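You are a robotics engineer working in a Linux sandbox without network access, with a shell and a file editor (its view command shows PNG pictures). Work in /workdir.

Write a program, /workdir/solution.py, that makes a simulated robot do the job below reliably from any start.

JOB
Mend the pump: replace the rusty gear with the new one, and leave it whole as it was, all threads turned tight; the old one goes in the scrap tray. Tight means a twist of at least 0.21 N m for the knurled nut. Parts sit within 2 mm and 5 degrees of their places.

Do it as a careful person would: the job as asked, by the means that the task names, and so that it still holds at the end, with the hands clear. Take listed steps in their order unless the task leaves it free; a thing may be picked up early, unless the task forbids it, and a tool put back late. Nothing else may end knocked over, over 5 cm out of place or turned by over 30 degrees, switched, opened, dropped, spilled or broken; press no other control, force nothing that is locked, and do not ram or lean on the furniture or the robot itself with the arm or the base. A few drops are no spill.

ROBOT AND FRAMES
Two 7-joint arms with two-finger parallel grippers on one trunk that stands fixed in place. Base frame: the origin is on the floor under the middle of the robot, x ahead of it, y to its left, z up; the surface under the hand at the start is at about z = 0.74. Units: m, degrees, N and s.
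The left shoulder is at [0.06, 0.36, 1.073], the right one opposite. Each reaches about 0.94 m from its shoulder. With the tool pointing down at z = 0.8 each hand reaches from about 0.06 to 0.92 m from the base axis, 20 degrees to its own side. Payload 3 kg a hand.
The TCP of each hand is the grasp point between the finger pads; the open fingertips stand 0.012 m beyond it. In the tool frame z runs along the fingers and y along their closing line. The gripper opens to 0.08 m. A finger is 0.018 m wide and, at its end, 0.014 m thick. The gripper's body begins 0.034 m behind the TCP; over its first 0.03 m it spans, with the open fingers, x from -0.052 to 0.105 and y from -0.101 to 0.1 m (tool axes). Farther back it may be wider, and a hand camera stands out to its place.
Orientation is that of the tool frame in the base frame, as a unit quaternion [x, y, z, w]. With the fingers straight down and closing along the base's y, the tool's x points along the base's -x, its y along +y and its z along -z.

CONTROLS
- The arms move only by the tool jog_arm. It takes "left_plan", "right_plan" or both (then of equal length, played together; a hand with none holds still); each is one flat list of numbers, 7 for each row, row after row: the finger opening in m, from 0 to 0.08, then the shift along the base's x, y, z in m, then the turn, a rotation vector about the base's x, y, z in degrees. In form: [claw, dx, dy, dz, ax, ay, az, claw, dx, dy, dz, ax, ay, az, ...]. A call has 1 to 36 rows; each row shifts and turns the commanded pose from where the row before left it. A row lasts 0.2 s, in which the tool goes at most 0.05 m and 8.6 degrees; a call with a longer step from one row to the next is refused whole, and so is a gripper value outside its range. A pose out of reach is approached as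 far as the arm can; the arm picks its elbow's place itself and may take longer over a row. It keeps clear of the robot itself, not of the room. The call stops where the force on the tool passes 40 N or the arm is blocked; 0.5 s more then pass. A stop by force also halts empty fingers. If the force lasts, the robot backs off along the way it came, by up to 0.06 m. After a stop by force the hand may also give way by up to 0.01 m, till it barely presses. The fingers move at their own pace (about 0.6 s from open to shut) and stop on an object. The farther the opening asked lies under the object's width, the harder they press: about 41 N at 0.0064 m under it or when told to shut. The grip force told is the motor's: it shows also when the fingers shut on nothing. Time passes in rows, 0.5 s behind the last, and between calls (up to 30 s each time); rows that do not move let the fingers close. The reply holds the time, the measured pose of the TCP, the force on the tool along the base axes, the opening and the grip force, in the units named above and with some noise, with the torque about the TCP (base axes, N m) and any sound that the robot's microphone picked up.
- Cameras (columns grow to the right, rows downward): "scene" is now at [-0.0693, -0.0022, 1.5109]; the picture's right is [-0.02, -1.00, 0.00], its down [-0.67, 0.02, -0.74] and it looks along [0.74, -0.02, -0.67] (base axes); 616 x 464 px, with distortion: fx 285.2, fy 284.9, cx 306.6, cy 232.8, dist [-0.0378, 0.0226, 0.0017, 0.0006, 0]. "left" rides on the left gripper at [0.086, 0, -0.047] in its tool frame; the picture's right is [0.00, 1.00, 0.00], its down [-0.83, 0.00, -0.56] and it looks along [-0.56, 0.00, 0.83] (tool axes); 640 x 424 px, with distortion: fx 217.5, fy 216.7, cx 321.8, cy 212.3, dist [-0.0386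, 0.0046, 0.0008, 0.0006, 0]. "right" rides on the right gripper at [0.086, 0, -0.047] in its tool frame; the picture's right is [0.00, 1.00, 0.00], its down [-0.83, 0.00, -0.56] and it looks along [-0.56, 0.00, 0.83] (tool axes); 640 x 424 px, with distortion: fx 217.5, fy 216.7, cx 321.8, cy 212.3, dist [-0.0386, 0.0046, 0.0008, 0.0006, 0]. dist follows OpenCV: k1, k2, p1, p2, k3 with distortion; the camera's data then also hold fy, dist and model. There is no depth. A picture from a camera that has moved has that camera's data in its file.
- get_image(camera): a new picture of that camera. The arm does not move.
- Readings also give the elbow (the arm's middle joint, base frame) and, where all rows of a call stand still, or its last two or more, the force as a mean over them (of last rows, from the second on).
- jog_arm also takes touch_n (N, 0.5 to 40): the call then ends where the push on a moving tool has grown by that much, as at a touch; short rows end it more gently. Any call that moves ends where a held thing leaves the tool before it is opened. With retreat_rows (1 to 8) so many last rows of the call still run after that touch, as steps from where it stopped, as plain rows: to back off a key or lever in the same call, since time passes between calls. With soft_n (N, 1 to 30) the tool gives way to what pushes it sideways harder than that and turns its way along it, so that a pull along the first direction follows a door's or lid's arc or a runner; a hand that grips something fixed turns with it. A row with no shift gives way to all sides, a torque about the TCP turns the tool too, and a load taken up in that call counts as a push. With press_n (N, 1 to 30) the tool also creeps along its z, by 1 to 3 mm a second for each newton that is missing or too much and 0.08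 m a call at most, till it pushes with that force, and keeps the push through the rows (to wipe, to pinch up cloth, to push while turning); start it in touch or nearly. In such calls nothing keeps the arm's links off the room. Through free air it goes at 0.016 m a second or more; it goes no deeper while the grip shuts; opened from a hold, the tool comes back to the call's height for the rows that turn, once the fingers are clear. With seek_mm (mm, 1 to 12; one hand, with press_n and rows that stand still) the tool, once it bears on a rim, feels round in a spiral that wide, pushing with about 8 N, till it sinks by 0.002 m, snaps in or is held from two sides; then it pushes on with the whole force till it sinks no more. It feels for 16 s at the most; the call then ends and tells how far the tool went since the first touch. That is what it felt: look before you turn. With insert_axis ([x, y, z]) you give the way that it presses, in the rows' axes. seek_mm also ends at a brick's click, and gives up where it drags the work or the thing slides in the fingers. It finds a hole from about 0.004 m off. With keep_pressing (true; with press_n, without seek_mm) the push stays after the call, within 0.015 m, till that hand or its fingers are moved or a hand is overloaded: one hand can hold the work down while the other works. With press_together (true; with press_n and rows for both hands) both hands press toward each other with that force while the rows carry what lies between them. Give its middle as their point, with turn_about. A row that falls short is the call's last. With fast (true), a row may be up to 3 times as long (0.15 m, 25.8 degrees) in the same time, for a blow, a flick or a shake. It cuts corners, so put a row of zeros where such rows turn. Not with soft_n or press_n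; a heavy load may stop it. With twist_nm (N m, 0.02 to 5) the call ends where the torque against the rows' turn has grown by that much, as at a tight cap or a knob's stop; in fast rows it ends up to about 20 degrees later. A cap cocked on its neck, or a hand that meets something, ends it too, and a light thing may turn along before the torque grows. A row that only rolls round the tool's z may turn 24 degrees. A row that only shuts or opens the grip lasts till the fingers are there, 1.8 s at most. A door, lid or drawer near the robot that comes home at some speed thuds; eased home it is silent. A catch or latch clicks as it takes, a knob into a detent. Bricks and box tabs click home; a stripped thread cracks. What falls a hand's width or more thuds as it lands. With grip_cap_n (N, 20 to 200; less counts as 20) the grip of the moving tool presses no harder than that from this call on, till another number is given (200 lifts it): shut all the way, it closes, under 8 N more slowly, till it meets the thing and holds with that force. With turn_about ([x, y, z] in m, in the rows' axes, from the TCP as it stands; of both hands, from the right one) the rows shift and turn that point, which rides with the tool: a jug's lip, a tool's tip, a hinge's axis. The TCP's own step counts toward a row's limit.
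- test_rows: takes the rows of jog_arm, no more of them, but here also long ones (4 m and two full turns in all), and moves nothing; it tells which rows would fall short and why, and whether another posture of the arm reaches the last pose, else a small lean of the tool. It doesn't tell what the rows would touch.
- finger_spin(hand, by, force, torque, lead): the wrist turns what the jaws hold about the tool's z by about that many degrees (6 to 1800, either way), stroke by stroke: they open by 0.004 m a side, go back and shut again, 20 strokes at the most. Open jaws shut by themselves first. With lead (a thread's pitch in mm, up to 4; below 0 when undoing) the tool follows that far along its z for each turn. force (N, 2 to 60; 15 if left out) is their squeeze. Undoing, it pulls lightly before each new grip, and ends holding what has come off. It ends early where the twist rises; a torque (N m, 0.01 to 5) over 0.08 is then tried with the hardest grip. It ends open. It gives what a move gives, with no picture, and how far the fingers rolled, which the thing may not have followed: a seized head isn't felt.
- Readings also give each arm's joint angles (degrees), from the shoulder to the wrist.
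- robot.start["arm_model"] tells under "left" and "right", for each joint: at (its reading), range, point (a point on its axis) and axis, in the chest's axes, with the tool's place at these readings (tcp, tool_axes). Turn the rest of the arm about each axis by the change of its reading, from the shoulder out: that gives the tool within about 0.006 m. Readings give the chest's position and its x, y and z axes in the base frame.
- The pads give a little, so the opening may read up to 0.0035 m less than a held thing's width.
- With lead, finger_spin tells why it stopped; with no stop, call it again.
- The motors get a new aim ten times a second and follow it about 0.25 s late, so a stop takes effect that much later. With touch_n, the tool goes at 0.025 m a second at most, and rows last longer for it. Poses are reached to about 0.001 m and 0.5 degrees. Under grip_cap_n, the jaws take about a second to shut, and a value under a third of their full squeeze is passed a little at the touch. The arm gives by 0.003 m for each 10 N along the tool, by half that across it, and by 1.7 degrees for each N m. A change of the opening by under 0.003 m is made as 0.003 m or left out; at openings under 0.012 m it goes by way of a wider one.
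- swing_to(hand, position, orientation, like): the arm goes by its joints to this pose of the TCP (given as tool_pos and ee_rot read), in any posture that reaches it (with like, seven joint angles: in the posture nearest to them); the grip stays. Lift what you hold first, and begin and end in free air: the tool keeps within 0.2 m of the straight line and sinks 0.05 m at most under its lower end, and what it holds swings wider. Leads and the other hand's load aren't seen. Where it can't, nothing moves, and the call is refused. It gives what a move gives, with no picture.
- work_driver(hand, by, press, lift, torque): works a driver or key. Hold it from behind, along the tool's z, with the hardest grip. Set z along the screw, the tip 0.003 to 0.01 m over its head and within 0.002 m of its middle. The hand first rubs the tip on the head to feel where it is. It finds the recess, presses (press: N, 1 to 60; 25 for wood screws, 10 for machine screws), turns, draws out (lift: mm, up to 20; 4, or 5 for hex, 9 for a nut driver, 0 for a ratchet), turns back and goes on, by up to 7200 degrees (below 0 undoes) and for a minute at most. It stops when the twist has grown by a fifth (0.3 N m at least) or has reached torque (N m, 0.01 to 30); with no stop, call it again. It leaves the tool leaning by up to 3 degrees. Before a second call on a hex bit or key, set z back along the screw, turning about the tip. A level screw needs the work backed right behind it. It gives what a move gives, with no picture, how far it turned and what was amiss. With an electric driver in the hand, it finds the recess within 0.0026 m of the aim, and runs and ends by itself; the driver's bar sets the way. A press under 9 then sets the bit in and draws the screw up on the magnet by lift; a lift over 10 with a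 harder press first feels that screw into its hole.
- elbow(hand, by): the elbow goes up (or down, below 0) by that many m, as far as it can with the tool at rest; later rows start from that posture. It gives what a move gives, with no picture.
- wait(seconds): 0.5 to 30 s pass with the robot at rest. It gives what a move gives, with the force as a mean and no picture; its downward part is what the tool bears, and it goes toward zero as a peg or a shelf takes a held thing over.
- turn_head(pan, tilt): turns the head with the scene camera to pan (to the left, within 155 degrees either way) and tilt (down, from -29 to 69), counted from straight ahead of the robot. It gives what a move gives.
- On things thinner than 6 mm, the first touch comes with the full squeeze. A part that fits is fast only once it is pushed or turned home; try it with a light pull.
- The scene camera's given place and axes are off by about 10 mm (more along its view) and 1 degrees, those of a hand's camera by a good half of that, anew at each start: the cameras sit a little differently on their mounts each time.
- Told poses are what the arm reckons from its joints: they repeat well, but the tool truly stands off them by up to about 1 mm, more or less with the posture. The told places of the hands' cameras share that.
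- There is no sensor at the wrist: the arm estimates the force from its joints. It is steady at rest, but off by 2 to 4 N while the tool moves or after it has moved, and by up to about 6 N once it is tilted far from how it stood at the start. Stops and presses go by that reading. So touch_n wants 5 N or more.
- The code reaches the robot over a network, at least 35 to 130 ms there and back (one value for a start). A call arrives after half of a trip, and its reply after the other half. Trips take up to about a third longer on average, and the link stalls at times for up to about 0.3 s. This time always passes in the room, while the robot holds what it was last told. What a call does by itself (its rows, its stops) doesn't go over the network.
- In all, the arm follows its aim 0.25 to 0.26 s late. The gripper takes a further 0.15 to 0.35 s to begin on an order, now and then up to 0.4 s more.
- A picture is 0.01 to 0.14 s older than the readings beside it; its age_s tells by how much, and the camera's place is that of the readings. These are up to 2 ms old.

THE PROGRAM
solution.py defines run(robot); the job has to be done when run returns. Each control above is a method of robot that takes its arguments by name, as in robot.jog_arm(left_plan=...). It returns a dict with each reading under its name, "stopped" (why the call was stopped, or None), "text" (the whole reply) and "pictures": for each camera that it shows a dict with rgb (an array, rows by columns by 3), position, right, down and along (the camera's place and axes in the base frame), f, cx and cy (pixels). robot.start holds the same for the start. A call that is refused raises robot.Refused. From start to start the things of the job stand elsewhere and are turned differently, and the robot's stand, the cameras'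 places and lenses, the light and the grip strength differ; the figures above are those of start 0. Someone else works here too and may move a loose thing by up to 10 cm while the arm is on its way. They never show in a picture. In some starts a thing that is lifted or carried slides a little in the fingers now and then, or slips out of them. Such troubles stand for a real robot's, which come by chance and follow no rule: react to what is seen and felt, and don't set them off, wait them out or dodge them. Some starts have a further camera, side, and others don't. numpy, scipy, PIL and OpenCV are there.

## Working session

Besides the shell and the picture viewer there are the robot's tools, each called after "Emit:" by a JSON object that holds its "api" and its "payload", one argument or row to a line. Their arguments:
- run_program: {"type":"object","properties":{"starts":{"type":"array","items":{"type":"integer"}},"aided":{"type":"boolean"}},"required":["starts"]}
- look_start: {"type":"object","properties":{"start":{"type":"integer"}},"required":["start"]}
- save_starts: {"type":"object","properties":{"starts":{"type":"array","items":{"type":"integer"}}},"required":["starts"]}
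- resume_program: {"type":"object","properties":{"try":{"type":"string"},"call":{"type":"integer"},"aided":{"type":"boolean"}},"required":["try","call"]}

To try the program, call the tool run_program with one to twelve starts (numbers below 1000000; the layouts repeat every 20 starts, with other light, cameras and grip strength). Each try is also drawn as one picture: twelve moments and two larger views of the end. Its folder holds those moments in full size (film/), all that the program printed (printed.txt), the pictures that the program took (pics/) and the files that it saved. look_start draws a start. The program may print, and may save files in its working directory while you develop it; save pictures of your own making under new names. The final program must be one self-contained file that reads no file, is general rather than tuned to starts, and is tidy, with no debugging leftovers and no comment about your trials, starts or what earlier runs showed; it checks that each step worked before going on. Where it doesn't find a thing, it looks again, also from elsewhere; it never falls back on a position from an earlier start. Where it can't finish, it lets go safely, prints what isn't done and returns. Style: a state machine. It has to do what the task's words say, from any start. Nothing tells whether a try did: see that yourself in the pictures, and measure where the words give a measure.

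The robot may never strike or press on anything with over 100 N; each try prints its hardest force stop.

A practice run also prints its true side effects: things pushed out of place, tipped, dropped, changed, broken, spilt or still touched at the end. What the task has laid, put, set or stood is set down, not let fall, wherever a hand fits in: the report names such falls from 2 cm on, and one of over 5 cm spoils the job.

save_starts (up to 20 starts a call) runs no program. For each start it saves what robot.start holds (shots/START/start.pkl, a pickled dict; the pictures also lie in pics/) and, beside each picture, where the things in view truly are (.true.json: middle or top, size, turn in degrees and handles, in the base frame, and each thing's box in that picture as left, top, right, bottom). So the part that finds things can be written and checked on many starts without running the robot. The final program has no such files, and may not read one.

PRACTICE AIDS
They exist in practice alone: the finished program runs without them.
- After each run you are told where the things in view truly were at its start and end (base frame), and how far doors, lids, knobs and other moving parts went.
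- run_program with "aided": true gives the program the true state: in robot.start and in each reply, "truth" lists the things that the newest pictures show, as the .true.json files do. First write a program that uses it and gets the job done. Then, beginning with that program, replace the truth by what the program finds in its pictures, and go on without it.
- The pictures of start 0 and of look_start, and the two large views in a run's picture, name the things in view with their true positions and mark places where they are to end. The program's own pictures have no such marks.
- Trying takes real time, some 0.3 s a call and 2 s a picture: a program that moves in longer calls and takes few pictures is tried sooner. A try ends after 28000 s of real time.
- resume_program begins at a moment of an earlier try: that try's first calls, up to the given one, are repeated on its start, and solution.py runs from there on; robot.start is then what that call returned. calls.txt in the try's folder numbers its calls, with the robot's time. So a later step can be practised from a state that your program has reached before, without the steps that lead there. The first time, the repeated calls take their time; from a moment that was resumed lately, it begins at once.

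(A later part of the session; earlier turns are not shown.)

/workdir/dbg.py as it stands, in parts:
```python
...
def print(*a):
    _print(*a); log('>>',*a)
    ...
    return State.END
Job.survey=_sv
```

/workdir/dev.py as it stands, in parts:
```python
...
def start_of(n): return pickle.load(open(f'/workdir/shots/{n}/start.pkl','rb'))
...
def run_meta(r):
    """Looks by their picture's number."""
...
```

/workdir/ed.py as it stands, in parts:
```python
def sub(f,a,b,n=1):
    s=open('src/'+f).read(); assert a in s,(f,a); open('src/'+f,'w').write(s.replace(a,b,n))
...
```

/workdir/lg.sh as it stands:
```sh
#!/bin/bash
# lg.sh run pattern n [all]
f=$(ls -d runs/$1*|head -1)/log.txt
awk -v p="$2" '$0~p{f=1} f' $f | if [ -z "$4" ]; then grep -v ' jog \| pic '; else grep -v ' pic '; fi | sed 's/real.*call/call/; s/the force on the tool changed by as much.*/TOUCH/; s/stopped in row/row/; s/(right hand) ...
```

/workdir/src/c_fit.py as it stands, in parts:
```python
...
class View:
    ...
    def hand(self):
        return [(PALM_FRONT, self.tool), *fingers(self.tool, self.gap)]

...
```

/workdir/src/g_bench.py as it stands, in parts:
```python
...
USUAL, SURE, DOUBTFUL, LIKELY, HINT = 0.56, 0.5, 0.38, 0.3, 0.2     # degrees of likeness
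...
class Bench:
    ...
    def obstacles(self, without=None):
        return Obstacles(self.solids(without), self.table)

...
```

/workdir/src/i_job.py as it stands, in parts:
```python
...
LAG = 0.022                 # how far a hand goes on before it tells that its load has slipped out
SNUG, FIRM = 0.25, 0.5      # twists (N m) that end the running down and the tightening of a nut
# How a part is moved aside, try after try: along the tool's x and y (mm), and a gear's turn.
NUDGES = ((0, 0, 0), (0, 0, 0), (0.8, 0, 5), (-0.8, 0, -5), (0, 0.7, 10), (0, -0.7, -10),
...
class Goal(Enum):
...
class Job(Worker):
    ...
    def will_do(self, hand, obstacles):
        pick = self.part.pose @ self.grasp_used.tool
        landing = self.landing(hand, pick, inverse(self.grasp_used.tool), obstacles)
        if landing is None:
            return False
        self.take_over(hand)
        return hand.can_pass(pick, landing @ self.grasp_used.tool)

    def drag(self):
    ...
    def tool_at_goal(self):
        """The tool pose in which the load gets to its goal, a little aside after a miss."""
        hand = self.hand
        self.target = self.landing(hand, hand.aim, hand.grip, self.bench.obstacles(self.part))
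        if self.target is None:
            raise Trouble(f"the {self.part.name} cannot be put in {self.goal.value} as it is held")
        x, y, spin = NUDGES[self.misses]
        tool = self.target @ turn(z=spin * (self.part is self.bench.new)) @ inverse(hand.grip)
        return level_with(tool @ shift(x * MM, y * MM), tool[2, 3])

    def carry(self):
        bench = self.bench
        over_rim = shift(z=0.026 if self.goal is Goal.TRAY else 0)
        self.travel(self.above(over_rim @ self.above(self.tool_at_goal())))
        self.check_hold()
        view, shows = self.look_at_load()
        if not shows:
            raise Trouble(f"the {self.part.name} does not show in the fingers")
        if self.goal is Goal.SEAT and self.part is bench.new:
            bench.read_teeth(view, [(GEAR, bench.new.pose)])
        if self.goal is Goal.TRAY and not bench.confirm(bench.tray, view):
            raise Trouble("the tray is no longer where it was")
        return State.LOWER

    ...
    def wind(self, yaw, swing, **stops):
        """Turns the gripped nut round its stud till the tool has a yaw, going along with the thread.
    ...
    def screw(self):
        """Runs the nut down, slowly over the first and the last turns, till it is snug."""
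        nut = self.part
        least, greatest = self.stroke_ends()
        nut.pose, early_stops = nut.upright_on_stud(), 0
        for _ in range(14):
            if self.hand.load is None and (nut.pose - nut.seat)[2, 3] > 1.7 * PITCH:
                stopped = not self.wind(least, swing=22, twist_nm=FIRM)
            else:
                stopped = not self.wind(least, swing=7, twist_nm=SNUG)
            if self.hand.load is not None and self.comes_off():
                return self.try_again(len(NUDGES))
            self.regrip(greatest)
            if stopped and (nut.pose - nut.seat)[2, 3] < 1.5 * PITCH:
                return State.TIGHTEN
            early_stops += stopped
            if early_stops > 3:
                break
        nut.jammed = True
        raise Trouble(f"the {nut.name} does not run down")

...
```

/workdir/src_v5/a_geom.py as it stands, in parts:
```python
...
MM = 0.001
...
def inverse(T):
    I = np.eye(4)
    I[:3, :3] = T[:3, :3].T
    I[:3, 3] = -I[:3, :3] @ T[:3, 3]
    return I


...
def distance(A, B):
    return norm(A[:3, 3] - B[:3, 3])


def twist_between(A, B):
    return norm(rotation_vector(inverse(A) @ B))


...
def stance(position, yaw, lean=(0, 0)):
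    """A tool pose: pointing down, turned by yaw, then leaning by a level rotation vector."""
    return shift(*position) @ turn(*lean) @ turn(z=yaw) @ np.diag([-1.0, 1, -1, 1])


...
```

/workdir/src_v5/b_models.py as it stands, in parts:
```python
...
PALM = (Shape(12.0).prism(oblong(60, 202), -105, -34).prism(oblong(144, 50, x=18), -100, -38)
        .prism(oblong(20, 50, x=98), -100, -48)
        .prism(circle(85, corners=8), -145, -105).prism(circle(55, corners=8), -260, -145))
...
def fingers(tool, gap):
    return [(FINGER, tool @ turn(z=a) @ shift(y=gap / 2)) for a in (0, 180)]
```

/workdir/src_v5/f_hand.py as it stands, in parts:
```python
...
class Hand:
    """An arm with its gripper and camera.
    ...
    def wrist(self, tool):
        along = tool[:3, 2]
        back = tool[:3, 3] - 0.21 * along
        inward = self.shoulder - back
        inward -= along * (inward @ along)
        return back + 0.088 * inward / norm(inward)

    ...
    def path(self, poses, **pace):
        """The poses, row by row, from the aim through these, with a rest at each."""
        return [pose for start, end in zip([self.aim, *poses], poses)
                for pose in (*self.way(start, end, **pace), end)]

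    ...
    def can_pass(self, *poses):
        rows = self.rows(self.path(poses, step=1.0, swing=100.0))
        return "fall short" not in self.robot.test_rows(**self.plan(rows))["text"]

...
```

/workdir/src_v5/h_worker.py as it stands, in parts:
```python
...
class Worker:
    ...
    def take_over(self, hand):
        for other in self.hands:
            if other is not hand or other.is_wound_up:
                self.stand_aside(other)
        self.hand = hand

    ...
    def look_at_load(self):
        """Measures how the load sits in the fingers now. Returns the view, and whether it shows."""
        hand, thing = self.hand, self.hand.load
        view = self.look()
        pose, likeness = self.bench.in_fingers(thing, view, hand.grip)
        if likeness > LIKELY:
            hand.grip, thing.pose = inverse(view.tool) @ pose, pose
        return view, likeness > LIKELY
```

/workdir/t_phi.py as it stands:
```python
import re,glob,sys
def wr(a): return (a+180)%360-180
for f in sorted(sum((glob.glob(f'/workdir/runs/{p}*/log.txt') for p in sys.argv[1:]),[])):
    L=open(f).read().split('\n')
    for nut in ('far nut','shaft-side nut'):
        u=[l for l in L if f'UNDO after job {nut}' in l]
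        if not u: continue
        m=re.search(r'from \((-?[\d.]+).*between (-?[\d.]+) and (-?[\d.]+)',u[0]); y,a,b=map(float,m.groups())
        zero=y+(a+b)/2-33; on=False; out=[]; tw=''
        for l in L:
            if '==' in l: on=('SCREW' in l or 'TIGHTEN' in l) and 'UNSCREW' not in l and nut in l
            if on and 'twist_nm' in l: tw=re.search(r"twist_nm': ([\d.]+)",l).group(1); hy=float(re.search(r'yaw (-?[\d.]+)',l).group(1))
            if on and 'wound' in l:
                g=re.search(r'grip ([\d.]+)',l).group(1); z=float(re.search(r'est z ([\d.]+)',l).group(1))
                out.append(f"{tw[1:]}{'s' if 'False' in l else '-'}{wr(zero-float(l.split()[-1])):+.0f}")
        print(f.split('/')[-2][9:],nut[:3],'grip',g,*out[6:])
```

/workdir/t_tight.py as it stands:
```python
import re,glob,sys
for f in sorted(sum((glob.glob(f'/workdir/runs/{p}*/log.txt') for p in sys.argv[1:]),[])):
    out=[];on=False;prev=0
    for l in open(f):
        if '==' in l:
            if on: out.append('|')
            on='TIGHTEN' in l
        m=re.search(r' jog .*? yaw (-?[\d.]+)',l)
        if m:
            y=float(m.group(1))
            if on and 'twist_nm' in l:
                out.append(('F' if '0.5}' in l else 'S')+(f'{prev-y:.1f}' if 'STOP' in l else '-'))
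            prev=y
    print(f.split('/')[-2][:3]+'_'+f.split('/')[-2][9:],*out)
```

Emit:
{"api": "run_program", "payload": {
  "starts": [75,73,94,79],
  "aided": true
}}

```text
start 75: the program ran to its end; ended at 198 s after 63 calls; force stops 0; side effects: none; picture: runs/039_start75/film.png
truly, at the start (base frame, m): drive gear middle [0.63, -0.031, 0.798], turned -90.0 degrees; new gear middle [0.739, -0.129, 0.767], turned -21.0 degrees; wear plate middle [0.63, -0.05, 0.798], turned -90.0 degrees; pump cover middle [0.63, -0.05, 0.813], turned -90.0 degrees; knurled nut middle [0.63, 0.008, 0.832], turned -90.0 degrees; knurled nut middle [0.63, -0.108, 0.832], turned -90.0 degrees; scrap top [0.68, 0.25, 0.744], turned -90.0 degrees; scrap tray middle [0.68, 0.25, 0.755], turned -90.0 degrees; gear block middle [0.69, -0.29, 0.752], turned -90.0 degrees
truly, at the end (base frame, m): drive gear middle [0.63, -0.031, 0.798], turned -90.0 degrees; new gear middle [0.739, -0.129, 0.767], turned -21.0 degrees; wear plate middle [0.63, -0.05, 0.798], turned -90.0 degrees; pump cover middle [0.63, -0.05, 0.813], turned -90.0 degrees; knurled nut middle [0.63, 0.008, 0.832], turned -90.0 degrees; knurled nut middle [0.63, -0.108, 0.832], turned -115.0 degrees; scrap top [0.68, 0.25, 0.744], turned -90.0 degrees; gear block middle [0.69, -0.29, 0.752], turned -90.0 degrees; gear pump leaflet middle [0.943, -0.014, 0.873], turned -75.0 degrees; scrap tray middle [0.68, 0.25, 0.755], turned -90.0 degrees
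Not done: not in place, or not tight: rusty gear, new gear

start 73: the program ran to its end; ended at 208 s after 61 calls; force stops 0; side effects: none; picture: runs/039_start73/film.png
truly, at the start (base frame, m): drive gear middle [0.68, 0.019, 0.798], turned -90.0 degrees; new gear middle [0.798, 0.093, 0.767], turned -139.0 degrees; wear plate middle [0.68, 0.0, 0.798], turned -90.0 degrees; pump cover middle [0.68, 0.0, 0.813], turned -90.0 degrees; knurled nut middle [0.68, 0.058, 0.832], turned -90.0 degrees; knurled nut middle [0.68, -0.058, 0.832], turned -90.0 degrees; scrap top [0.73, 0.3, 0.744], turned -90.0 degrees; scrap tray middle [0.73, 0.3, 0.755], turned -90.0 degrees; gear block middle [0.74, -0.24, 0.752], turned -90.0 degrees
truly, at the end (base frame, m): drive gear middle [0.68, 0.019, 0.798], turned -90.0 degrees; new gear middle [0.798, 0.093, 0.767], turned -139.0 degrees; wear plate middle [0.68, 0.0, 0.798], turned -90.0 degrees; pump cover middle [0.68, 0.0, 0.813], turned -90.0 degrees; knurled nut middle [0.68, 0.058, 0.832], turned -90.0 degrees; knurled nut middle [0.68, -0.058, 0.832], turned -115.0 degrees; scrap top [0.73, 0.3, 0.744], turned -90.0 degrees; gear block middle [0.74, -0.24, 0.752], turned -90.0 degrees; gear pump leaflet middle [0.988, -0.035, 0.873], turned -82.0 degrees; scrap tray middle [0.73, 0.3, 0.755], turned -90.0 degrees
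Not done: not in place, or not tight: rusty gear, new gear

start 94: the program ran to its end; ended at 194 s after 62 calls; force stops 0; side effects: none; picture: runs/039_start94/film.png
truly, at the start (base frame, m): drive gear middle [0.73, -0.131, 0.798], turned -90.0 degrees; new gear middle [0.718, -0.348, 0.767], turned -40.0 degrees; wear plate middle [0.73, -0.15, 0.798], turned -90.0 degrees; pump cover middle [0.73, -0.15, 0.813], turned -90.0 degrees; knurled nut middle [0.73, -0.092, 0.832], turned -90.0 degrees; knurled nut middle [0.73, -0.208, 0.832], turned -90.0 degrees; scrap top [0.78, 0.15, 0.744], turned -90.0 degrees; scrap tray middle [0.78, 0.15, 0.755], turned -90.0 degrees
truly, at the end (base frame, m): drive gear middle [0.73, -0.131, 0.798], turned -90.0 degrees; new gear middle [0.718, -0.348, 0.767], turned -40.0 degrees; wear plate middle [0.73, -0.15, 0.798], turned -90.0 degrees; pump cover middle [0.73, -0.15, 0.813], turned -90.0 degrees; knurled nut middle [0.73, -0.092, 0.832], turned -90.0 degrees; knurled nut middle [0.73, -0.208, 0.832], turned -121.0 degrees; scrap top [0.78, 0.15, 0.744], turned -90.0 degrees; gear block middle [0.79, -0.39, 0.752], turned -90.0 degrees; gear pump leaflet middle [0.998, -0.244, 0.873], turned -101.0 degrees; scrap tray middle [0.78, 0.15, 0.755], turned -90.0 degrees
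Not done: not in place, or not tight: rusty gear, new gear

start 79: the program ran to its end; ended at 205 s after 62 calls; force stops 0; side effects: none; picture: runs/039_start79/film.png
truly, at the start (base frame, m): drive gear middle [0.73, -0.131, 0.798], turned -90.0 degrees; new gear middle [0.801, -0.514, 0.767], turned -20.0 degrees; wear plate middle [0.73, -0.15, 0.798], turned -90.0 degrees; pump cover middle [0.73, -0.15, 0.813], turned -90.0 degrees; knurled nut middle [0.73, -0.092, 0.832], turned -90.0 degrees; knurled nut middle [0.73, -0.208, 0.832], turned -90.0 degrees; scrap top [0.78, 0.15, 0.744], turned -90.0 degrees; gear block middle [0.79, -0.39, 0.752], turned -90.0 degrees; scrap tray middle [0.78, 0.15, 0.755], turned -90.0 degrees
truly, at the end (base frame, m): drive gear middle [0.73, -0.131, 0.798], turned -90.0 degrees; new gear middle [0.801, -0.514, 0.767], turned -20.0 degrees; wear plate middle [0.73, -0.15, 0.798], turned -90.0 degrees; pump cover middle [0.73, -0.15, 0.813], turned -90.0 degrees; knurled nut middle [0.73, -0.092, 0.832], turned -90.0 degrees; knurled nut middle [0.73, -0.208, 0.832], turned -115.0 degrees; scrap top [0.78, 0.15, 0.744], turned -90.0 degrees; gear block middle [0.79, -0.39, 0.752], turned -90.0 degrees; gear pump leaflet middle [0.992, -0.046, 0.873], turned -99.0 degrees; scrap tray middle [0.78, 0.15, 0.755], turned -90.0 degrees
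Not done: not in place, or not tight: rusty gear, new gear
```

```bash
cd /workdir && cp clean_v2.py solution.py; for s in 75 73 94 79; do echo -n "$s: "; grep CURVE runs/039_start$s/log.txt | awk '{printf "%s%s:%d(%s) ",$2,$3,$4,$6}'; echo; done; grep -h -o 'heard: .*' runs/039*/log.txt
```

```text
75: 0.15s:-31(0) 0.15s:5(0) 0.21s:4(0) 0.21s:6(0) 0.3s:12(1) 0.3s:10(0) 0.4s:16(0) 0.4s:5(0) 0.5s:18(3) 0.5s:11(0) 0.6s:25(9) 0.6s:19(0) 0.7s:21(0) 0.7s:25(1) 
73: 0.15s:-2(0) 0.15s:7(0) 0.21s:6(1) 0.21s:-1(0) 0.3s:5(0) 0.3s:6(1) 0.4s:18(0) 0.4s:15(1) 0.5s:17(0) 0.5s:23(0) 0.6s:19(1) 0.6s:24(1) 0.7s:24(2) 0.7s:25(5) 
94: 0.15s:8(0) 0.15s:-26(0) 0.21s:-30(0) 0.21s:-7(0) 0.3s:7(0) 0.3s:10(-1) 0.4s:9(-1) 0.4s:18(0) 0.5s:14(0) 0.5s:15(0) 0.6s:18(0) 0.6s:17(0) 0.7s:24(0) 0.7s:31(1) 
79: 0.15s:0(1) 0.15s:3(0) 0.21s:6(0) 0.21s:6(-1) 0.3s:6(1) 0.3s:10(-1) 0.4s:12(0) 0.4s:17(0) 0.5s:15(0) 0.5s:16(0) 0.6s:21(1) 0.6s:26(2) 0.7-:26(15) 0.7s:25(3) 
```

```bash
cd /workdir; ./lg.sh 038_start91 'GRASP shaft-side nut SEAT' 60 a | grep -v anchor | sed 's/ q .*[0-9] STOP/ STOP/; s/ q [-0-9 ]*$//; s/lean \[[^]]*\]//; s/0\.[0-9]*@[0-9]* 0\.[0-9]*@[0-9]* |/|/' | awk '/== CARRY/{f=1} f' | cut -c1-200 | head -44
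```

```text
1139.7 == CARRY shaft-side nut SEAT call 526
1147.7 jog r 35 (630.4,-41.2,868.0) yaw 222.1  gap 28.0 F [ 0.4 0. -2.1] err [ 0.4 0.3 -0.8]
1147.7 load shaft-side nut grip change [-0. -0. 0.] [ 0. -0. -0.] (630.0,-41.3,844.3) tilt 0.2 yaw 105.9 0.85@0 | truth-est [ 0.1 -0.7 0.9] tilt 0 yaw -77.0 target-miss [ 0.1 0.3 20.6]
1147.7 == LOWER shaft-side nut SEAT call 528
1149.6 jog r 5 (630.1,-41.3,868.5) yaw 222.1  gap 28.0 F [ 1.3 2.5 -1.2] err [ 0.1 0.2 -0.3]
1152.9 jog r 15 {'touch_n': 6} (630.3,-40.5,847.7) yaw 222.1  gap 27.7 F [1. 0.5 2.9] err [0. 0. 0.] STOP row 13 TOUCH
1152.9 load shaft-side nut grip change [ 2.5 -0.3 -0.2] [-0. 0. -0.1] (631.8,-38.4,824.5) tilt 0.2 yaw 106.0 0.56@0 | truth-est [-0.8 -2.5 -0.3] tilt 6 yaw -73.0 target-miss [2. 3.2 0.8]
1152.9 >> The shaft-side nut has not got to its seat; trying again.
1155.0 jog r 6 (630.2,-40.9,869.1) yaw 222.1  gap 27.7 F [ 1.1 0.3 -2.8] err [-0.1 -0.7 -0.2]
1155.0 == CARRY shaft-side nut SEAT call 532
1156.6 jog r 5 (628.5,-43.2,868.6) yaw 221.2  gap 27.7 F [ 0.1 2. -1.1] err [0.2 0.1 0. ]
1156.6 load shaft-side nut grip change [-0. 0. 0.] [-0. 0. -0.] (630.3,-41.4,845.6) tilt 0.2 yaw 105.1 0.56@0 | truth-est [-1.3 -2.6 -0.3] tilt 6 yaw -74.0 target-miss [ 0.5 0.3 21.8]
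1156.6 == LOWER shaft-side nut SEAT call 534
1158.6 jog r 5 (628.7,-43.2,868.7) yaw 221.2  gap 27.7 F [ 0.2 2. -1.3] err [0.4 0.2 0.2]
1159.3 jog r 1 (628.1,-44.0,868.2) yaw 221.2  gap 27.7 F [ 1.8 0.5 -1.6] err [-0.2 -0.6 -0.3]
1160.1 jog r 1 (628.1,-44.0,868.1) yaw 221.2  gap 27.7 F [ 1.8 0.5 -1.6] err [-0.2 -0.6 -0.4]
1160.9 jog r 1 (628.1,-43.0,868.8) yaw 221.2  gap 27.7 F [ 0.5 0.1 -0.8] err [-0.2 0.4 0.3]
1161.7 jog r 1 (628.0,-43.8,868.5) yaw 221.2  gap 27.7 F [-0.2 1. -0.5] err [-0.3 -0.4 -0. ]
1164.9 jog r 15 {'touch_n': 6} (628.7,-43.4,849.4) yaw 221.2  gap 27.7 F [ 0.5 -0.3 1.6] err [0. 0. 0.] STOP row 13 TOUCH
1164.9 load shaft-side nut grip change [-0. -0. 0.] [0. 0. 0.] (630.2,-41.7,826.1) tilt 0.2 yaw 105.1 0.52@0 | truth-est [-1.2 -2.2 0.2] tilt 6 yaw -74.0 target-miss [ 0.4 -0.1 2.3]
1164.9 == SCREW shaft-side nut SEAT call 541
1177.6 jog r 47 {'twist_nm': 0.25} (629.9,-43.8,849.2) yaw -79.8  gap 27.7 F [ 0.1 -0.1 -0.8] err [-0.8 -0.2 1. ]
1177.6 wound True est z 838.7 grip 44.7 | truth-est [ 1.2 -2.3 3.5] tilt 6 yaw -15.0
1179.8 jog r 8 {'touch_n': 8} (629.9,-43.9,856.4) yaw -79.8  gap 27.7 F [ 2.6 0.3 -2.5] err [-0.8 -0.3 1.2]
1179.8 >> The shaft-side nut has not got to its seat; trying again.
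1181.4 jog r 5 (630.4,-43.5,870.4) yaw -79.8  gap 27.7 F [ 2.5 -0.7 -1.8] err [-0.3 0.1 0.8]
1181.4 == CARRY shaft-side nut SEAT call 545
1193.0 jog r 48 (630.2,-43.7,869.3) yaw 221.1  gap 27.7 F [0.3 0.6 0.2] err [ 1.3 -0.8 0.8]
1193.0 load shaft-side nut grip change [-0. 0. 0.] [-0. 0. 0.] (631.7,-42.2,846.0) tilt 0.2 yaw 105.0 0.54@0 | truth-est [-0.8 -1.7 0.3] tilt 6 yaw -74.0 target-miss [ 1.9 -0.6 22.2]
1193.0 == LOWER shaft-side nut SEAT call 548
1194.9 jog r 5 (630.3,-44.0,869.3) yaw 221.1  gap 27.7 F [0.3 0.6 0.3] err [ 1.4 -1.1 0.7]
1195.7 jog r 1 (629.4,-43.0,869.1) yaw 221.1  gap 27.7 F [ 1.3 0.1 -0.4] err [ 0.5 -0.1 0.5]
1196.5 jog r 1 (629.4,-43.1,869.1) yaw 221.1  gap 27.7 F [ 1.2 0.2 -0.4] err [ 0.5 -0.2 0.5]
1197.2 jog r 1 (629.4,-43.1,869.1) yaw 221.1  gap 27.7 F [ 1.2 0.1 -0.3] err [ 0.5 -0.2 0.5]
1198.0 jog r 1 (628.7,-42.1,868.5) yaw 221.1  gap 27.7 F [ 0.9 0.3 -0.4] err [-0.2 0.8 -0.1]
1201.4 jog r 15 {'touch_n': 6} (629.2,-42.6,849.0) yaw 221.1  gap 27.7 F [2. 0.7 0.3] err [0. 0. 0.] STOP row 14 TOUCH
1201.4 load shaft-side nut grip change [-0. -0. 0.] [-0. -0. -0.] (630.4,-40.6,825.9) tilt 0.2 yaw 105.0 0.51@0 | truth-est [-1.5 -2.4 0.3] tilt 6 yaw -74.0 target-miss [0.6 1.1 2.2]
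1201.4 == SCREW shaft-side nut SEAT call 555
1213.8 jog r 46 {'twist_nm': 0.25} (629.0,-42.7,849.2) yaw -79.6  gap 27.7 F [ 0.2 -0.7 -1.3] err [-1. 0.1 1.1]
1213.8 wound True est z 838.7 grip 44.7 | truth-est [ 0.2 -3.3 3.5] tilt 2 yaw -14.0
1215.9 jog r 8 {'touch_n': 8} (628.8,-42.6,856.6) yaw -79.5  gap 27.7 F [ 1.6 0.2 -3.5] err [-1.2 0.2 1.5]
```

```bash
cd /workdir && cat > /tmp/t.py <<'P'
from dev import *
T=stance(np.array([459.7,-240.5,764.3])*MM,180.3,(0.5,-56.6))
M=run_meta('037_start70'); z=M[max(M)]['pump'][2,3]
print('palm over table mm',round((carry(T,PALM.skin)[:,2].min()-z)*1e3,2),'fingers',[round((carry(F,s.skin)[:,2].min()-z)*1e3,2) for s,F in fingers(T,0.039)])
s=start_of(10) if os.path.exists('shots/10') else start_of(0)
m=s['arm_model']['right']; sh=s['chest position']+np.dot(m['point'][0],s['chest axes'])
h=Hand.__new__(Hand); h.shoulder=sh; print('wrist span',round(norm(h.wrist(T)-sh),4))
P
PYTHONPATH=. python3 /tmp/t.py; ./lg.sh 037_start70 ' 825.5 *confirm' 12 a | sed 's/ q .*//' | cut -c1-150
```

```text
 825.5 confirm far nut True (682.2,-376.0,771.5) tilt 178.5 yaw 178.1 0.68@179 | truth-est [-0.1 -0.6 0.2] tilt 180 yaw 10.0
 826.6 jog r 2 (681.9,-376.3,799.9) yaw 90.2 lean [9.9 0.2] gap 35.5 F [ 1.4 0. -1.5] err [-0.3 0.5 -0.2]
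 829.3 jog r 11 {'touch_n': 8} (682.2,-376.2,770.0) yaw 90.2 lean [9.9 0.2] gap 35.5 F [-0.6 -0.2 -1.5] err [0. 0.6 0.6]
 830.3 jog r 2 (682.2,-376.2,770.0) yaw 90.2 lean [9.9 0.2] gap 35.5 F [-0.4 -0.3 -1.7] err [0. 0.6 0.6]
 831.0 jog r 1 (682.3,-377.3,768.9) yaw 90.2 lean [9.9 0.2] gap 35.5 F [ 0.1 -0.1 -1.3] err [ 0.1 -0.5 -0.5]
 831.8 jog r 1 (682.2,-376.2,769.8) yaw 90.2 lean [9.9 0.2] gap 35.5 F [-0.1 -1.1 -1.6] err [0. 0.6 0.4]
 832.6 jog r 1 (682.1,-377.2,769.1) yaw 90.2 lean [9.9 0.2] gap 35.5 F [-0.1 -0.6 -0.5] err [-0.1 -0.4 -0.3]
 833.3 jog r 1 (682.1,-377.2,769.2) yaw 90.2 lean [9.9 0.2] gap 35.5 F [ 0.1 -0.5 -0.5] err [-0.1 -0.4 -0.2]
 839.5 jog r 2 (682.4,-376.1,769.0) yaw 90.2 lean [9.9 0.2] gap 15.5 F [ 0. -0.7 -0.4] err [ 0.2 0.7 -0.4]
 839.5 == LIFT far nut TABLE call 386
 841.2 jog r 6 (681.6,-376.8,789.2) yaw 90.2 lean [9.9 0.2] gap 15.5 F [ 1.7 -2.1 -4. ] err [-0.6 -0. -0.7]
 841.2 == CARRY far nut TABLE call 387Traceback (most recent call last):
  File "/tmp/t.py", line 1, in <module>
    from dev import *
  File "/workdir/dev.py", line 5, in <module>
    exec(compile(open(_f).read(),_f,'exec'),globals())
    ~~~~^^^^^^^^^^^^^^^^^^^^^^^^^^^^^^^^^^^^^^^^^^^^^^
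  File "/workdir/src/0_head.py", line 16, in <module>
    import cv2
ModuleNotFoundError: No module named 'cv2'
```

```bash
cd /workdir && cp /tmp/t.py t_70.py && python3 t_70.py
```

```text
palm over table mm 0.28 fingers [np.float64(10.27), np.float64(10.43)]
wrist span 0.2964
```

```bash
cd /workdir && cat > /tmp/e.py <<'P'
from ed import *
sub('i_job.py',"SNUG, FIRM = 0.25, 0.5      # twists (N m) that end the running down and the tightening of a nut\n",
 "# Twists (N m) at which a nut is snug, is stiff while it is run down fast, and is firmly tight.\nSNUG, STIFF, FIRM = 0.25, 0.5, 0.7\n")
sub('i_job.py',"self.wind(least, swing=22, twist_nm=FIRM)","self.wind(least, swing=22, twist_nm=STIFF)")
sub('i_job.py',"""        landing = self.landing(hand, pick, inverse(self.grasp_used.tool), obstacles)
        if landing is None:
            return False
        self.take_over(hand)
        return hand.can_pass(pick, landing @ self.grasp_used.tool)
""","""        self.target = self.landing(hand, pick, inverse(self.grasp_used.tool), obstacles)
        if self.target is None:
            return False
        self.take_over(hand)
        return hand.can_pass(pick, self.target @ self.grasp_used.tool)
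""")
sub('i_job.py',"""        hand = self.hand
        self.target = self.landing(hand, hand.aim, hand.grip, self.bench.obstacles(self.part))
        if self.target is None:
            raise""","""        hand, planned = self.hand, inverse(self.grasp_used.tool)
        as_planned = distance(hand.grip, planned) < 1.5 * MM and twist_between(hand.grip, planned) < 2
        landing = self.landing(hand, hand.aim, hand.grip, self.bench.obstacles(self.part))
        if landing is not None:
            self.target = landing
        elif self.goal is not Goal.TABLE or self.giving_up_load or not as_planned:
            raise""")
sub('i_job.py',"""        view, shows = self.look_at_load()
        if not shows:
""","""        view, likeness = self.look_at_load()
        if likeness < (LIKELY if self.goal is Goal.SEAT else HINT):
""")
sub('h_worker.py',"Returns the view, and whether it shows.","Returns the view, and its likeness there.")
sub('h_worker.py',"        return view, likeness > LIKELY","        return view, likeness")
P
PYTHONPATH=.:$PYTHONPATH python3 /tmp/e.py && cp dbg_step.py dbg.py && python3 - <<'P'
s=open('/workdir/dbg.py').read()
s=s.replace("Job.survey=_sv\n","")
open('/workdir/dbg.py','w').write(s)
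P
./build.sh dbg; diff <(cat src_v5/i_job.py) src/i_job.py | grep -c '^>'; awk 'length>108' src/*.py
```

```text
2393 lines
15
```

Emit:
{"api": "run_program", "payload": {
  "starts": [75,70,94,97,98,92],
  "aided": true
}}

```text
start 75: the program ran to its end; ended at 1520 s after 670 calls; force stops 0; side effects: none; picture: runs/040_start75/film.png
truly, at the start (base frame, m): drive gear middle [0.63, -0.031, 0.798], turned -90.0 degrees; new gear middle [0.739, -0.129, 0.767], turned -21.0 degrees; wear plate middle [0.63, -0.05, 0.798], turned -90.0 degrees; pump cover middle [0.63, -0.05, 0.813], turned -90.0 degrees; knurled nut middle [0.63, 0.008, 0.832], turned -90.0 degrees; knurled nut middle [0.63, -0.108, 0.832], turned -90.0 degrees; scrap top [0.68, 0.25, 0.744], turned -90.0 degrees; scrap tray middle [0.68, 0.25, 0.755], turned -90.0 degrees; gear block middle [0.69, -0.29, 0.752], turned -90.0 degrees
truly, at the end (base frame, m): drive gear middle [0.63, -0.031, 0.799], turned -91.0 degrees; new gear middle [0.63, -0.069, 0.787], turned 133.0 degrees; wear plate middle [0.63, -0.05, 0.798], turned -90.0 degrees; pump cover middle [0.63, -0.05, 0.813], turned -90.0 degrees; knurled nut middle [0.63, 0.008, 0.833], turned 119.0 degrees; knurled nut middle [0.63, -0.108, 0.833], turned 137.0 degrees; rusty gear middle [0.662, 0.222, 0.771], turned 161.0 degrees; scrap top [0.68, 0.25, 0.744], turned -90.0 degrees
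The right hand takes the shaft-side nut to the table.
The right hand takes the far nut to the table.
The right hand takes the cover to the table.
The right hand takes the wear plate to the table.
The right hand takes the rusty gear to the tray.
The right hand takes the new gear to the table.
The right hand takes the new gear to its seat.
The right hand takes the wear plate to its seat.
The right hand takes the cover to its seat.
The right hand takes the far nut to its seat.
The right hand takes the shaft-side nut to its seat.
Done: the new gear is in, the pump is whole and tight, the rusty gear is in the tray.

start 70: the program ran to its end; ended at 1317 s after 616 calls; force stops 0; side effects: none; picture: runs/040_start70/film.png
truly, at the start (base frame, m): drive gear middle [0.68, -0.181, 0.798], turned -90.0 degrees; new gear middle [0.824, -0.543, 0.767], turned 68.0 degrees; wear plate middle [0.68, -0.2, 0.798], turned -90.0 degrees; pump cover middle [0.68, -0.2, 0.813], turned -90.0 degrees; knurled nut middle [0.68, -0.142, 0.832], turned -90.0 degrees; knurled nut middle [0.68, -0.258, 0.832], turned -90.0 degrees; scrap top [0.73, 0.1, 0.744], turned -90.0 degrees; gear block middle [0.74, -0.44, 0.752], turned -90.0 degrees
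truly, at the end (base frame, m): drive gear middle [0.68, -0.181, 0.799], turned -87.0 degrees; wear plate middle [0.68, -0.2, 0.798], turned -90.0 degrees; pump cover middle [0.68, -0.2, 0.813], turned -90.0 degrees; knurled nut middle [0.68, -0.142, 0.833], turned 134.0 degrees; knurled nut middle [0.68, -0.258, 0.833], turned 130.0 degrees; rusty gear middle [0.713, 0.072, 0.771], turned -105.0 degrees; scrap top [0.73, 0.1, 0.744], turned -90.0 degrees
The right hand takes the shaft-side nut to the table.
The right hand takes the far nut to the table.
The right hand takes the cover to the table.
The right hand takes the wear plate to the table.
The right hand takes the rusty gear to the tray.
The right hand takes the new gear to its seat.
The right hand takes the wear plate to its seat.
The right hand takes the cover to its seat.
The right hand takes the far nut to its seat.
The right hand takes the shaft-side nut to its seat.
Done: the new gear is in, the pump is whole and tight, the rusty gear is in the tray.

start 94: the program ran to its end; ended at 1412 s after 649 calls; force stops 0; side effects: none; picture: runs/040_start94/film.png
truly, at the start (base frame, m): drive gear middle [0.73, -0.131, 0.798], turned -90.0 degrees; new gear middle [0.718, -0.348, 0.767], turned -40.0 degrees; wear plate middle [0.73, -0.15, 0.798], turned -90.0 degrees; pump cover middle [0.73, -0.15, 0.813], turned -90.0 degrees; knurled nut middle [0.73, -0.092, 0.832], turned -90.0 degrees; knurled nut middle [0.73, -0.208, 0.832], turned -90.0 degrees; scrap top [0.78, 0.15, 0.744], turned -90.0 degrees; scrap tray middle [0.78, 0.15, 0.755], turned -90.0 degrees
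truly, at the end (base frame, m): drive gear middle [0.73, -0.131, 0.799], turned -91.0 degrees; wear plate middle [0.73, -0.15, 0.798], turned -90.0 degrees; pump cover middle [0.73, -0.15, 0.813], turned -90.0 degrees; knurled nut middle [0.73, -0.092, 0.833], turned 58.0 degrees; knurled nut middle [0.73, -0.208, 0.833], turned 135.0 degrees; rusty gear middle [0.781, 0.118, 0.771], turned 179.0 degrees; scrap top [0.78, 0.15, 0.744], turned -90.0 degrees
The right hand takes the shaft-side nut to the table.
The right hand takes the far nut to the table.
The right hand takes the cover to the table.
The right hand takes the wear plate to the table.
The right hand takes the rusty gear to the tray.
The right hand takes the new gear to its seat.
The right hand takes the wear plate to its seat.
The right hand takes the cover to its seat.
The right hand takes the far nut to its seat.
The right hand takes the shaft-side nut to its seat.
Done: the new gear is in, the pump is whole and tight, the rusty gear is in the tray.

start 97: the program ran to its end; ended at 1413 s after 652 calls; force stops 1, the hardest at 40 N; side effects: none; picture: runs/040_start97/film.png
truly, at the start (base frame, m): drive gear middle [0.63, -0.131, 0.798], turned -90.0 degrees; new gear middle [0.845, -0.366, 0.767], turned -55.0 degrees; wear plate middle [0.63, -0.15, 0.798], turned -90.0 degrees; pump cover middle [0.63, -0.15, 0.813], turned -90.0 degrees; knurled nut middle [0.63, -0.092, 0.832], turned -90.0 degrees; knurled nut middle [0.63, -0.208, 0.832], turned -90.0 degrees; scrap top [0.68, 0.15, 0.744], turned -90.0 degrees; scrap tray middle [0.68, 0.15, 0.755], turned -90.0 degrees; gear block middle [0.69, -0.39, 0.752], turned -90.0 degrees; gear pump leaflet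 middle [0.907, -0.036, 0.873], turned -101.0 degrees
truly, at the end (base frame, m): drive gear middle [0.63, -0.131, 0.799], turned -90.0 degrees; new gear middle [0.63, -0.17, 0.786], turned -62.0 degrees; wear plate middle [0.63, -0.15, 0.798], turned -90.0 degrees; pump cover middle [0.63, -0.15, 0.813], turned -90.0 degrees; knurled nut middle [0.63, -0.092, 0.833], turned 122.0 degrees; knurled nut middle [0.63, -0.208, 0.833], turned 149.0 degrees; rusty gear middle [0.68, 0.12, 0.771], turned -90.0 degrees; scrap top [0.68, 0.15, 0.744], turned -90.0 degrees
The right hand takes the shaft-side nut to the table.
The right hand takes the far nut to the table.
The right hand takes the cover to the table.
The right hand takes the wear plate to the table.
The right hand takes the rusty gear to the tray.
The right hand takes the new gear to its seat.
The right hand takes the wear plate to its seat.
The right hand takes the cover to its seat.
The right hand takes the far nut to its seat.
The far nut is no longer where it was.
The right hand takes the far nut to the table.
The right hand takes the far nut to its seat.
The right hand takes the shaft-side nut to its seat.
Trouble in SCREW: the right hand stopped in row 4 (right hand): the force on the tool passed its limit at 40 N (the readings are from after the stop); the commanded pose is now the measured one
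The right hand takes the shaft-side nut to its seat.
Done: the new gear is in, the pump is whole and tight, the rusty gear is in the tray.

start 98: the program ran to its end; ended at 1338 s after 631 calls; force stops 0; side effects: none; picture: runs/040_start98/film.png
truly, at the start (base frame, m): drive gear middle [0.63, -0.131, 0.798], turned -90.0 degrees; new gear middle [0.588, -0.367, 0.767], turned -71.0 degrees; wear plate middle [0.63, -0.15, 0.798], turned -90.0 degrees; pump cover middle [0.63, -0.15, 0.813], turned -90.0 degrees; knurled nut middle [0.63, -0.092, 0.832], turned -90.0 degrees; knurled nut middle [0.63, -0.208, 0.832], turned -90.0 degrees; scrap top [0.68, 0.15, 0.744], turned -90.0 degrees; scrap tray middle [0.68, 0.15, 0.755], turned -90.0 degrees; gear block middle [0.69, -0.39, 0.752], turned -90.0 degrees; gear pump leaflet middle [0.848, -0.25, 0.873], turned -93.0 degrees
truly, at the end (base frame, m): drive gear middle [0.63, -0.131, 0.799], turned -87.0 degrees; new gear middle [0.63, -0.17, 0.787], turned -65.0 degrees; wear plate middle [0.63, -0.15, 0.798], turned -90.0 degrees; pump cover middle [0.63, -0.15, 0.813], turned -90.0 degrees; knurled nut middle [0.63, -0.092, 0.833], turned 133.0 degrees; knurled nut middle [0.63, -0.208, 0.833], turned 133.0 degrees; rusty gear middle [0.681, 0.119, 0.771], turned -90.0 degrees; scrap top [0.68, 0.15, 0.744], turned -90.0 degrees
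The right hand takes the shaft-side nut to the table.
The right hand takes the far nut to the table.
The right hand takes the cover to the table.
The right hand takes the wear plate to the table.
The right hand takes the rusty gear to the tray.
The right hand takes the new gear to its seat.
The right hand takes the wear plate to its seat.
The right hand takes the cover to its seat.
The right hand takes the far nut to its seat.
The right hand takes the shaft-side nut to its seat.
Done: the new gear is in, the pump is whole and tight, the rusty gear is in the tray.

start 92: the program ran to its end; ended at 1342 s after 606 calls; force stops 0; side effects: none; picture: runs/040_start92/film.png
truly, at the start (base frame, m): drive gear middle [0.63, -0.081, 0.798], turned -90.0 degrees; new gear middle [0.733, -0.112, 0.767], turned -104.0 degrees; wear plate middle [0.63, -0.1, 0.798], turned -90.0 degrees; pump cover middle [0.63, -0.1, 0.813], turned -90.0 degrees; knurled nut middle [0.63, -0.042, 0.832], turned -90.0 degrees; knurled nut middle [0.63, -0.158, 0.832], turned -90.0 degrees; scrap top [0.68, 0.2, 0.744], turned -90.0 degrees; gear block middle [0.69, -0.34, 0.752], turned -90.0 degrees; scrap tray middle [0.68, 0.2, 0.755], turned -90.0 degrees
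truly, at the end (base frame, m): drive gear middle [0.63, -0.081, 0.799], turned -89.0 degrees; wear plate middle [0.63, -0.1, 0.798], turned -90.0 degrees; pump cover middle [0.63, -0.1, 0.813], turned -90.0 degrees; knurled nut middle [0.63, -0.042, 0.833], turned 178.0 degrees; knurled nut middle [0.63, -0.158, 0.833], turned -110.0 degrees; rusty gear middle [0.679, 0.172, 0.771], turned 75.0 degrees; scrap top [0.68, 0.2, 0.744], turned -90.0 degrees
The right hand takes the shaft-side nut to the table.
The right hand takes the far nut to the table.
The right hand takes the cover to the table.
The right hand takes the wear plate to the table.
The right hand takes the rusty gear to the tray.
The right hand takes the new gear to its seat.
The right hand takes the wear plate to its seat.
The right hand takes the cover to its seat.
The right hand takes the far nut to its seat.
The right hand takes the shaft-side nut to its seat.
Done: the new gear is in, the pump is whole and tight, the rusty gear is in the tray.
```

```bash
cd /workdir; cp clean_v2.py solution.py; python3 t_phi.py 040; python3 t_tight.py 040; grep -h -o 'heard: .*' runs/040*/log.txt
```

```text
70 far grip 34.8 .25--6 .25s+8 .7s+26 .25s+26 .7s+26 .25s+26 .7s+27 .25s+26
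70 sha grip 35.3 .25--42 .25s+6 .7-+26 .25s+26 .7-+30 .25s+30 .7-+34 .25s+34
75 far grip 35.3 .25--16 .25s+4 .7-+18 .25s+18 .7-+22 .25s+22 .7-+26 .25s+26
75 sha grip 35.0 .25--12 .25s+0 .7s+8 .25s+8 .7s+12 .25s+12 .7s+12 .25s+12
92 far grip 40.4 .25--16 .25s-2 .7s+14 .25s+14 .7s+14 .25s+14 .7s+12 .25s+12
92 sha grip 40.1 .25--8 .25s-0 .7s+16 .25s+16 .7s+18 .25s+18 .7-+24 .25s+24
94 far grip 46.6 .25s+86 .7-+146 .25-+166 .7--134 .25--114 .7--54 .25--34 .7-+24 .25s+24 .7s+34 .25s+34 .7-+40 .25s+40
94 sha grip 46.5 .25--78 .25s+10 .7s+18 .25s+20 .7s+22 .25s+22 .7s+24 .25s+26
97 far grip 43.8 .25--46 .25s+3 .7s+13 .25s+13 .7s+14 .25s+15 .7s+18 .25s+18
97 sha grip 43.7 .25--17 .25s+8 .25s+9 .7s+23 .25s+23 .7s+24 .25s+24 .7-+35 .25s+35
98 far grip 43.1 .5-+82 .25s-174 .7--114 .25--94 .7--34 .25s-18 .7s+18 .25s+18 .7-+24 .25s+24 .7s+24 .25s+24
98 sha grip 43.6 .25--5 .25s-2 .7-+19 .25s+19 .7s+23 .25s+22 .7s+21 .25s+21
040_70 S44.1 S0.5 S3.3 S0.7 S2.9 S0.5 | S- S0.9 S- S1.6 S- S0.1 |
040_75 S- S0.2 S- S0.9 S- S0.3 | S11.1 S0.7 S3.9 S0.4 S5.2 S0.4 |
040_92 S27.1 S0.6 S1.4 S1.3 S1.1 S0.6 | S20.2 S0.7 S4.8 S0.4 S- S0.1 |
040_94 S- S- S- S- S- S- S- S0.2 S33.9 S0.4 S- S0.3 | S10.8 S1.9 S1.9 S0.5 S1.1 S3.5 |
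040_97 S11.9 S0.1 S0.7 S0.8 S5.1 S0.8 | S14.8 S0.5 S6.3 S0.5 S- S0.8 |
040_98 S- S- S- S15.6 S38.7 S0.2 S- S0.3 S1.3 S0.7 | S- S0.7 S8.9 S1.2 S1.5 S0.4 |
```

```bash
cd /workdir && ./lg.sh 040_start97 'GRASP shaft-side nut SEAT' 90 a | grep -v anchor | sed 's/ q .*[0-9] STOP/ STOP/; s/ q [-0-9 ]*$//; s/0\.[0-9]*@[0-9]* 0\.[0-9]*@[0-9]* |/|/' | awk '/== CARRY/{f=1} f' | cut -c1-190 | head -40
```

```text
1064.0 == CARRY shaft-side nut SEAT call 476
1070.9 jog r 29 (630.9,-91.4,868.8) yaw 211.8 lean [-0.1 -0.1] gap 28.1 F [ 1.5 -0.5 -2. ] err [ 0.7 0.4 -0.2]
1070.9 load shaft-side nut grip change [0. 0. 0.] [-0. 0. 0.] (631.0,-91.4,845.4) tilt 0.2 yaw -89.6 0.76@0 | truth-est [-1. -0.6 -0.1] tilt 0 yaw 88.0 target-miss [ 0.7 0.4 21.4]
1070.9 == LOWER shaft-side nut SEAT call 478
1072.9 jog r 5 (630.8,-91.4,868.8) yaw 211.8 lean [-0.1 -0.1] gap 28.1 F [ 1.5 -0.6 -1.9] err [ 0.6 0.4 -0.2]
1073.7 jog r 1 (630.8,-91.4,868.8) yaw 211.8 lean [-0.1 -0.1] gap 28.1 F [ 1.5 -0.5 -1.9] err [ 0.6 0.4 -0.2]
1074.5 jog r 1 (630.1,-92.0,869.1) yaw 211.8 lean [-0.1 -0.1] gap 28.1 F [ 2.1 -0.4 -2.3] err [-0.1 -0.2 0.1]
1077.9 jog r 15 {'touch_n': 6} (630.4,-91.9,847.4) yaw 211.8 lean [-0.1 -0.1] gap 28.1 F [ 1.1 -0.4 -0.3] err [0. 0. 0.] STOP row 14 TOUCH
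1077.9 load shaft-side nut grip change [-0. -0. -0.] [ 0. -0. 0.] (630.5,-91.9,824.0) tilt 0.2 yaw -89.5 0.66@0 | truth-est [-0.5 -0.1 0.3] tilt 0 yaw 88.0 target-miss [ 0.3 -0. 0. ]
1077.9 == SCREW shaft-side nut SEAT call 483
1088.9 jog r 46 {'twist_nm': 0.25} (629.9,-91.5,846.3) yaw -83.2 lean [ 0.2 -0.1] gap 28.1 F [ 0.8 -0.7 -4.5] err [-0.5 0.2 -0.1]
1088.9 wound True est z 839.0 grip 44.1 | truth-est [-0.3 -0.2 0.3] tilt 0 yaw 153.0
1090.4 jog r 8 {'touch_n': 8} (629.9,-91.5,846.3) yaw -83.2 lean [ 0.2 -0.1] gap 28.1 F [-1.1 -0.9 -1.8] err [0. 0. 0.] STOP row 5 TOUCH
1091.4 jog r 2 (629.9,-91.5,846.3) yaw -83.7 lean [ 0. -0.] gap 28.1 F [-2.6 -0.4 -0.7] err [-0.5 0.2 -0.1]
1092.6 jog r 1 (631.2,-92.7,846.6) yaw -84.2 lean [ 0. -0.] gap 39.1 F [ 0.2 -0.4 0.1] err [ 0.8 -1. 0.2]
1098.4 jog r 26 (630.4,-91.8,846.7) yaw 223.9 lean [-0. 0.1] gap 39.1 F [ 1.3 0. -0.4] err [0.2 0. 0.2]
1099.9 jog r 2 (630.3,-91.7,846.6) yaw 224.0 lean [-0. 0.1] gap 28.1 F [ 1.3 0.2 -0.2] err [0.1 0.1 0.1]
1104.1 jog r 18 {'twist_nm': 0.5} (629.9,-91.7,845.5) yaw -84.2 lean [-0.2 -0. ] gap 28.1 F [-2.8 0. -1.1] err [-0.3 0.1 0.1]
1104.1 wound True est z 837.9 grip 44.0 | truth-est [-0.3 -0.2 0.4] tilt 0 yaw -156.0
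1105.5 jog r 1 (630.0,-91.6,845.7) yaw -84.5 lean [-0.2 -0. ] gap 39.1 F [ 1.2 -0.7 -1.1] err [-0.2 0.2 0.3]
1111.3 jog r 26 (630.7,-91.9,845.4) yaw 223.9 lean [-0.1 0.1] gap 39.1 F [ 0.3 -0.6 0.7] err [ 0.5 -0.1 0. ]
1112.1 jog r 1 (630.7,-91.9,845.5) yaw 223.9 lean [-0.1 0.1] gap 39.1 F [ 0.3 -0.6 0.7] err [ 0.5 -0.1 0.1]
1112.9 jog r 1 (629.8,-91.9,845.7) yaw 223.9 lean [ 0. -0.] gap 39.1 F [ 1.8 -1.2 -0.1] err [-0.4 -0.1 0.3]
1113.7 jog r 1 (630.0,-92.1,845.3) yaw 223.9 lean [-0.1 0.1] gap 39.1 F [ 1.5 -1.6 -0.2] err [-0.2 -0.3 -0.1]
1115.3 jog r 2 (630.0,-92.1,845.4) yaw 223.9 lean [-0.1 0.1] gap 27.7 F [ 1.5 -1.6 -0.3] err [-0.2 -0.3 0. ]
1119.5 jog r 18 {'twist_nm': 0.5} (630.2,-92.0,844.1) yaw -84.2 lean [-0.2 -0. ] gap 27.7 F [0.1 0.3 2.3] err [-0. -0.2 -0.2]
1119.5 wound True est z 836.8 grip 43.9 | truth-est [-0.3 -0.2 0.4] tilt 0 yaw -105.0
1120.8 jog r 1 (630.1,-92.2,843.2) yaw -84.2 lean [-0.2 -0. ] gap 38.8 F [ 1.9 0. -1.2] err [-0.1 -0.4 -1.1]
1126.7 jog r 26 (629.8,-92.0,844.0) yaw 223.9 lean [-0.2 0.5] gap 38.8 F [ 1.6 -0.8 -1.2] err [-0.4 -0.2 -0.3]
1127.5 jog r 1 (630.7,-92.3,844.0) yaw 223.9 lean [-0.2 0.5] gap 38.8 F [ 0.1 -1.1 -1.3] err [ 0.5 -0.5 -0.3]
1128.3 jog r 1 (629.8,-91.1,844.1) yaw 223.9 lean [-0.2 0.5] gap 38.8 F [ 1. -0.9 -1.6] err [-0.4 0.7 -0.2]
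1129.1 jog r 1 (630.9,-92.2,844.0) yaw 223.9 lean [-0.2 0.5] gap 38.8 F [ 1.3 -1.1 -2.1] err [ 0.7 -0.4 -0.3]
1129.9 jog r 1 (629.8,-91.2,845.3) yaw 223.9 lean [-0.2 0.5] gap 38.8 F [ 0.6 -0.5 -2.6] err [-0.4 0.6 1. ]
1131.3 jog r 2 (630.4,-91.9,844.7) yaw 223.9 lean [-0.2 0.5] gap 28.1 F [ 0.6 0.2 -1.7] err [ 0.2 -0.1 0.4]
1135.5 jog r 18 {'twist_nm': 0.5} (629.9,-91.8,843.6) yaw -84.1 lean [-0.4 0.1] gap 28.1 F [ 0.9 1.2 -1. ] err [-0.3 0. 0.3]
1135.5 wound True est z 835.7 grip 43.9 | truth-est [-0.3 -0.2 0.5] tilt 0 yaw -53.0
1136.5 jog r 1 (629.9,-91.8,843.6) yaw -84.0 lean [-0.4 0.1] gap 39.1 F [ 0.9 1.4 -1.1] err [-0.3 0. 0.3]
1142.3 jog r 26 (630.2,-91.8,843.3) yaw 224.0 lean [-0.2 0.2] gap 39.1 F [ 1. -0.3 -0.9] err [-0. 0. 0.]
1143.9 jog r 2 (630.3,-92.0,843.5) yaw 224.0 lean [-0.2 0.2] gap 27.7 F [ 1.9 -0.3 -0.2] err [ 0.1 -0.2 0.2]
1148.1 jog r 18 {'twist_nm': 0.5} (629.9,-91.4,842.4) yaw -84.0 lean [-0.2 -0. ] gap 27.7 F [ 1.5 -2. -1.9] err [-0.3 0.4 0.2]
```

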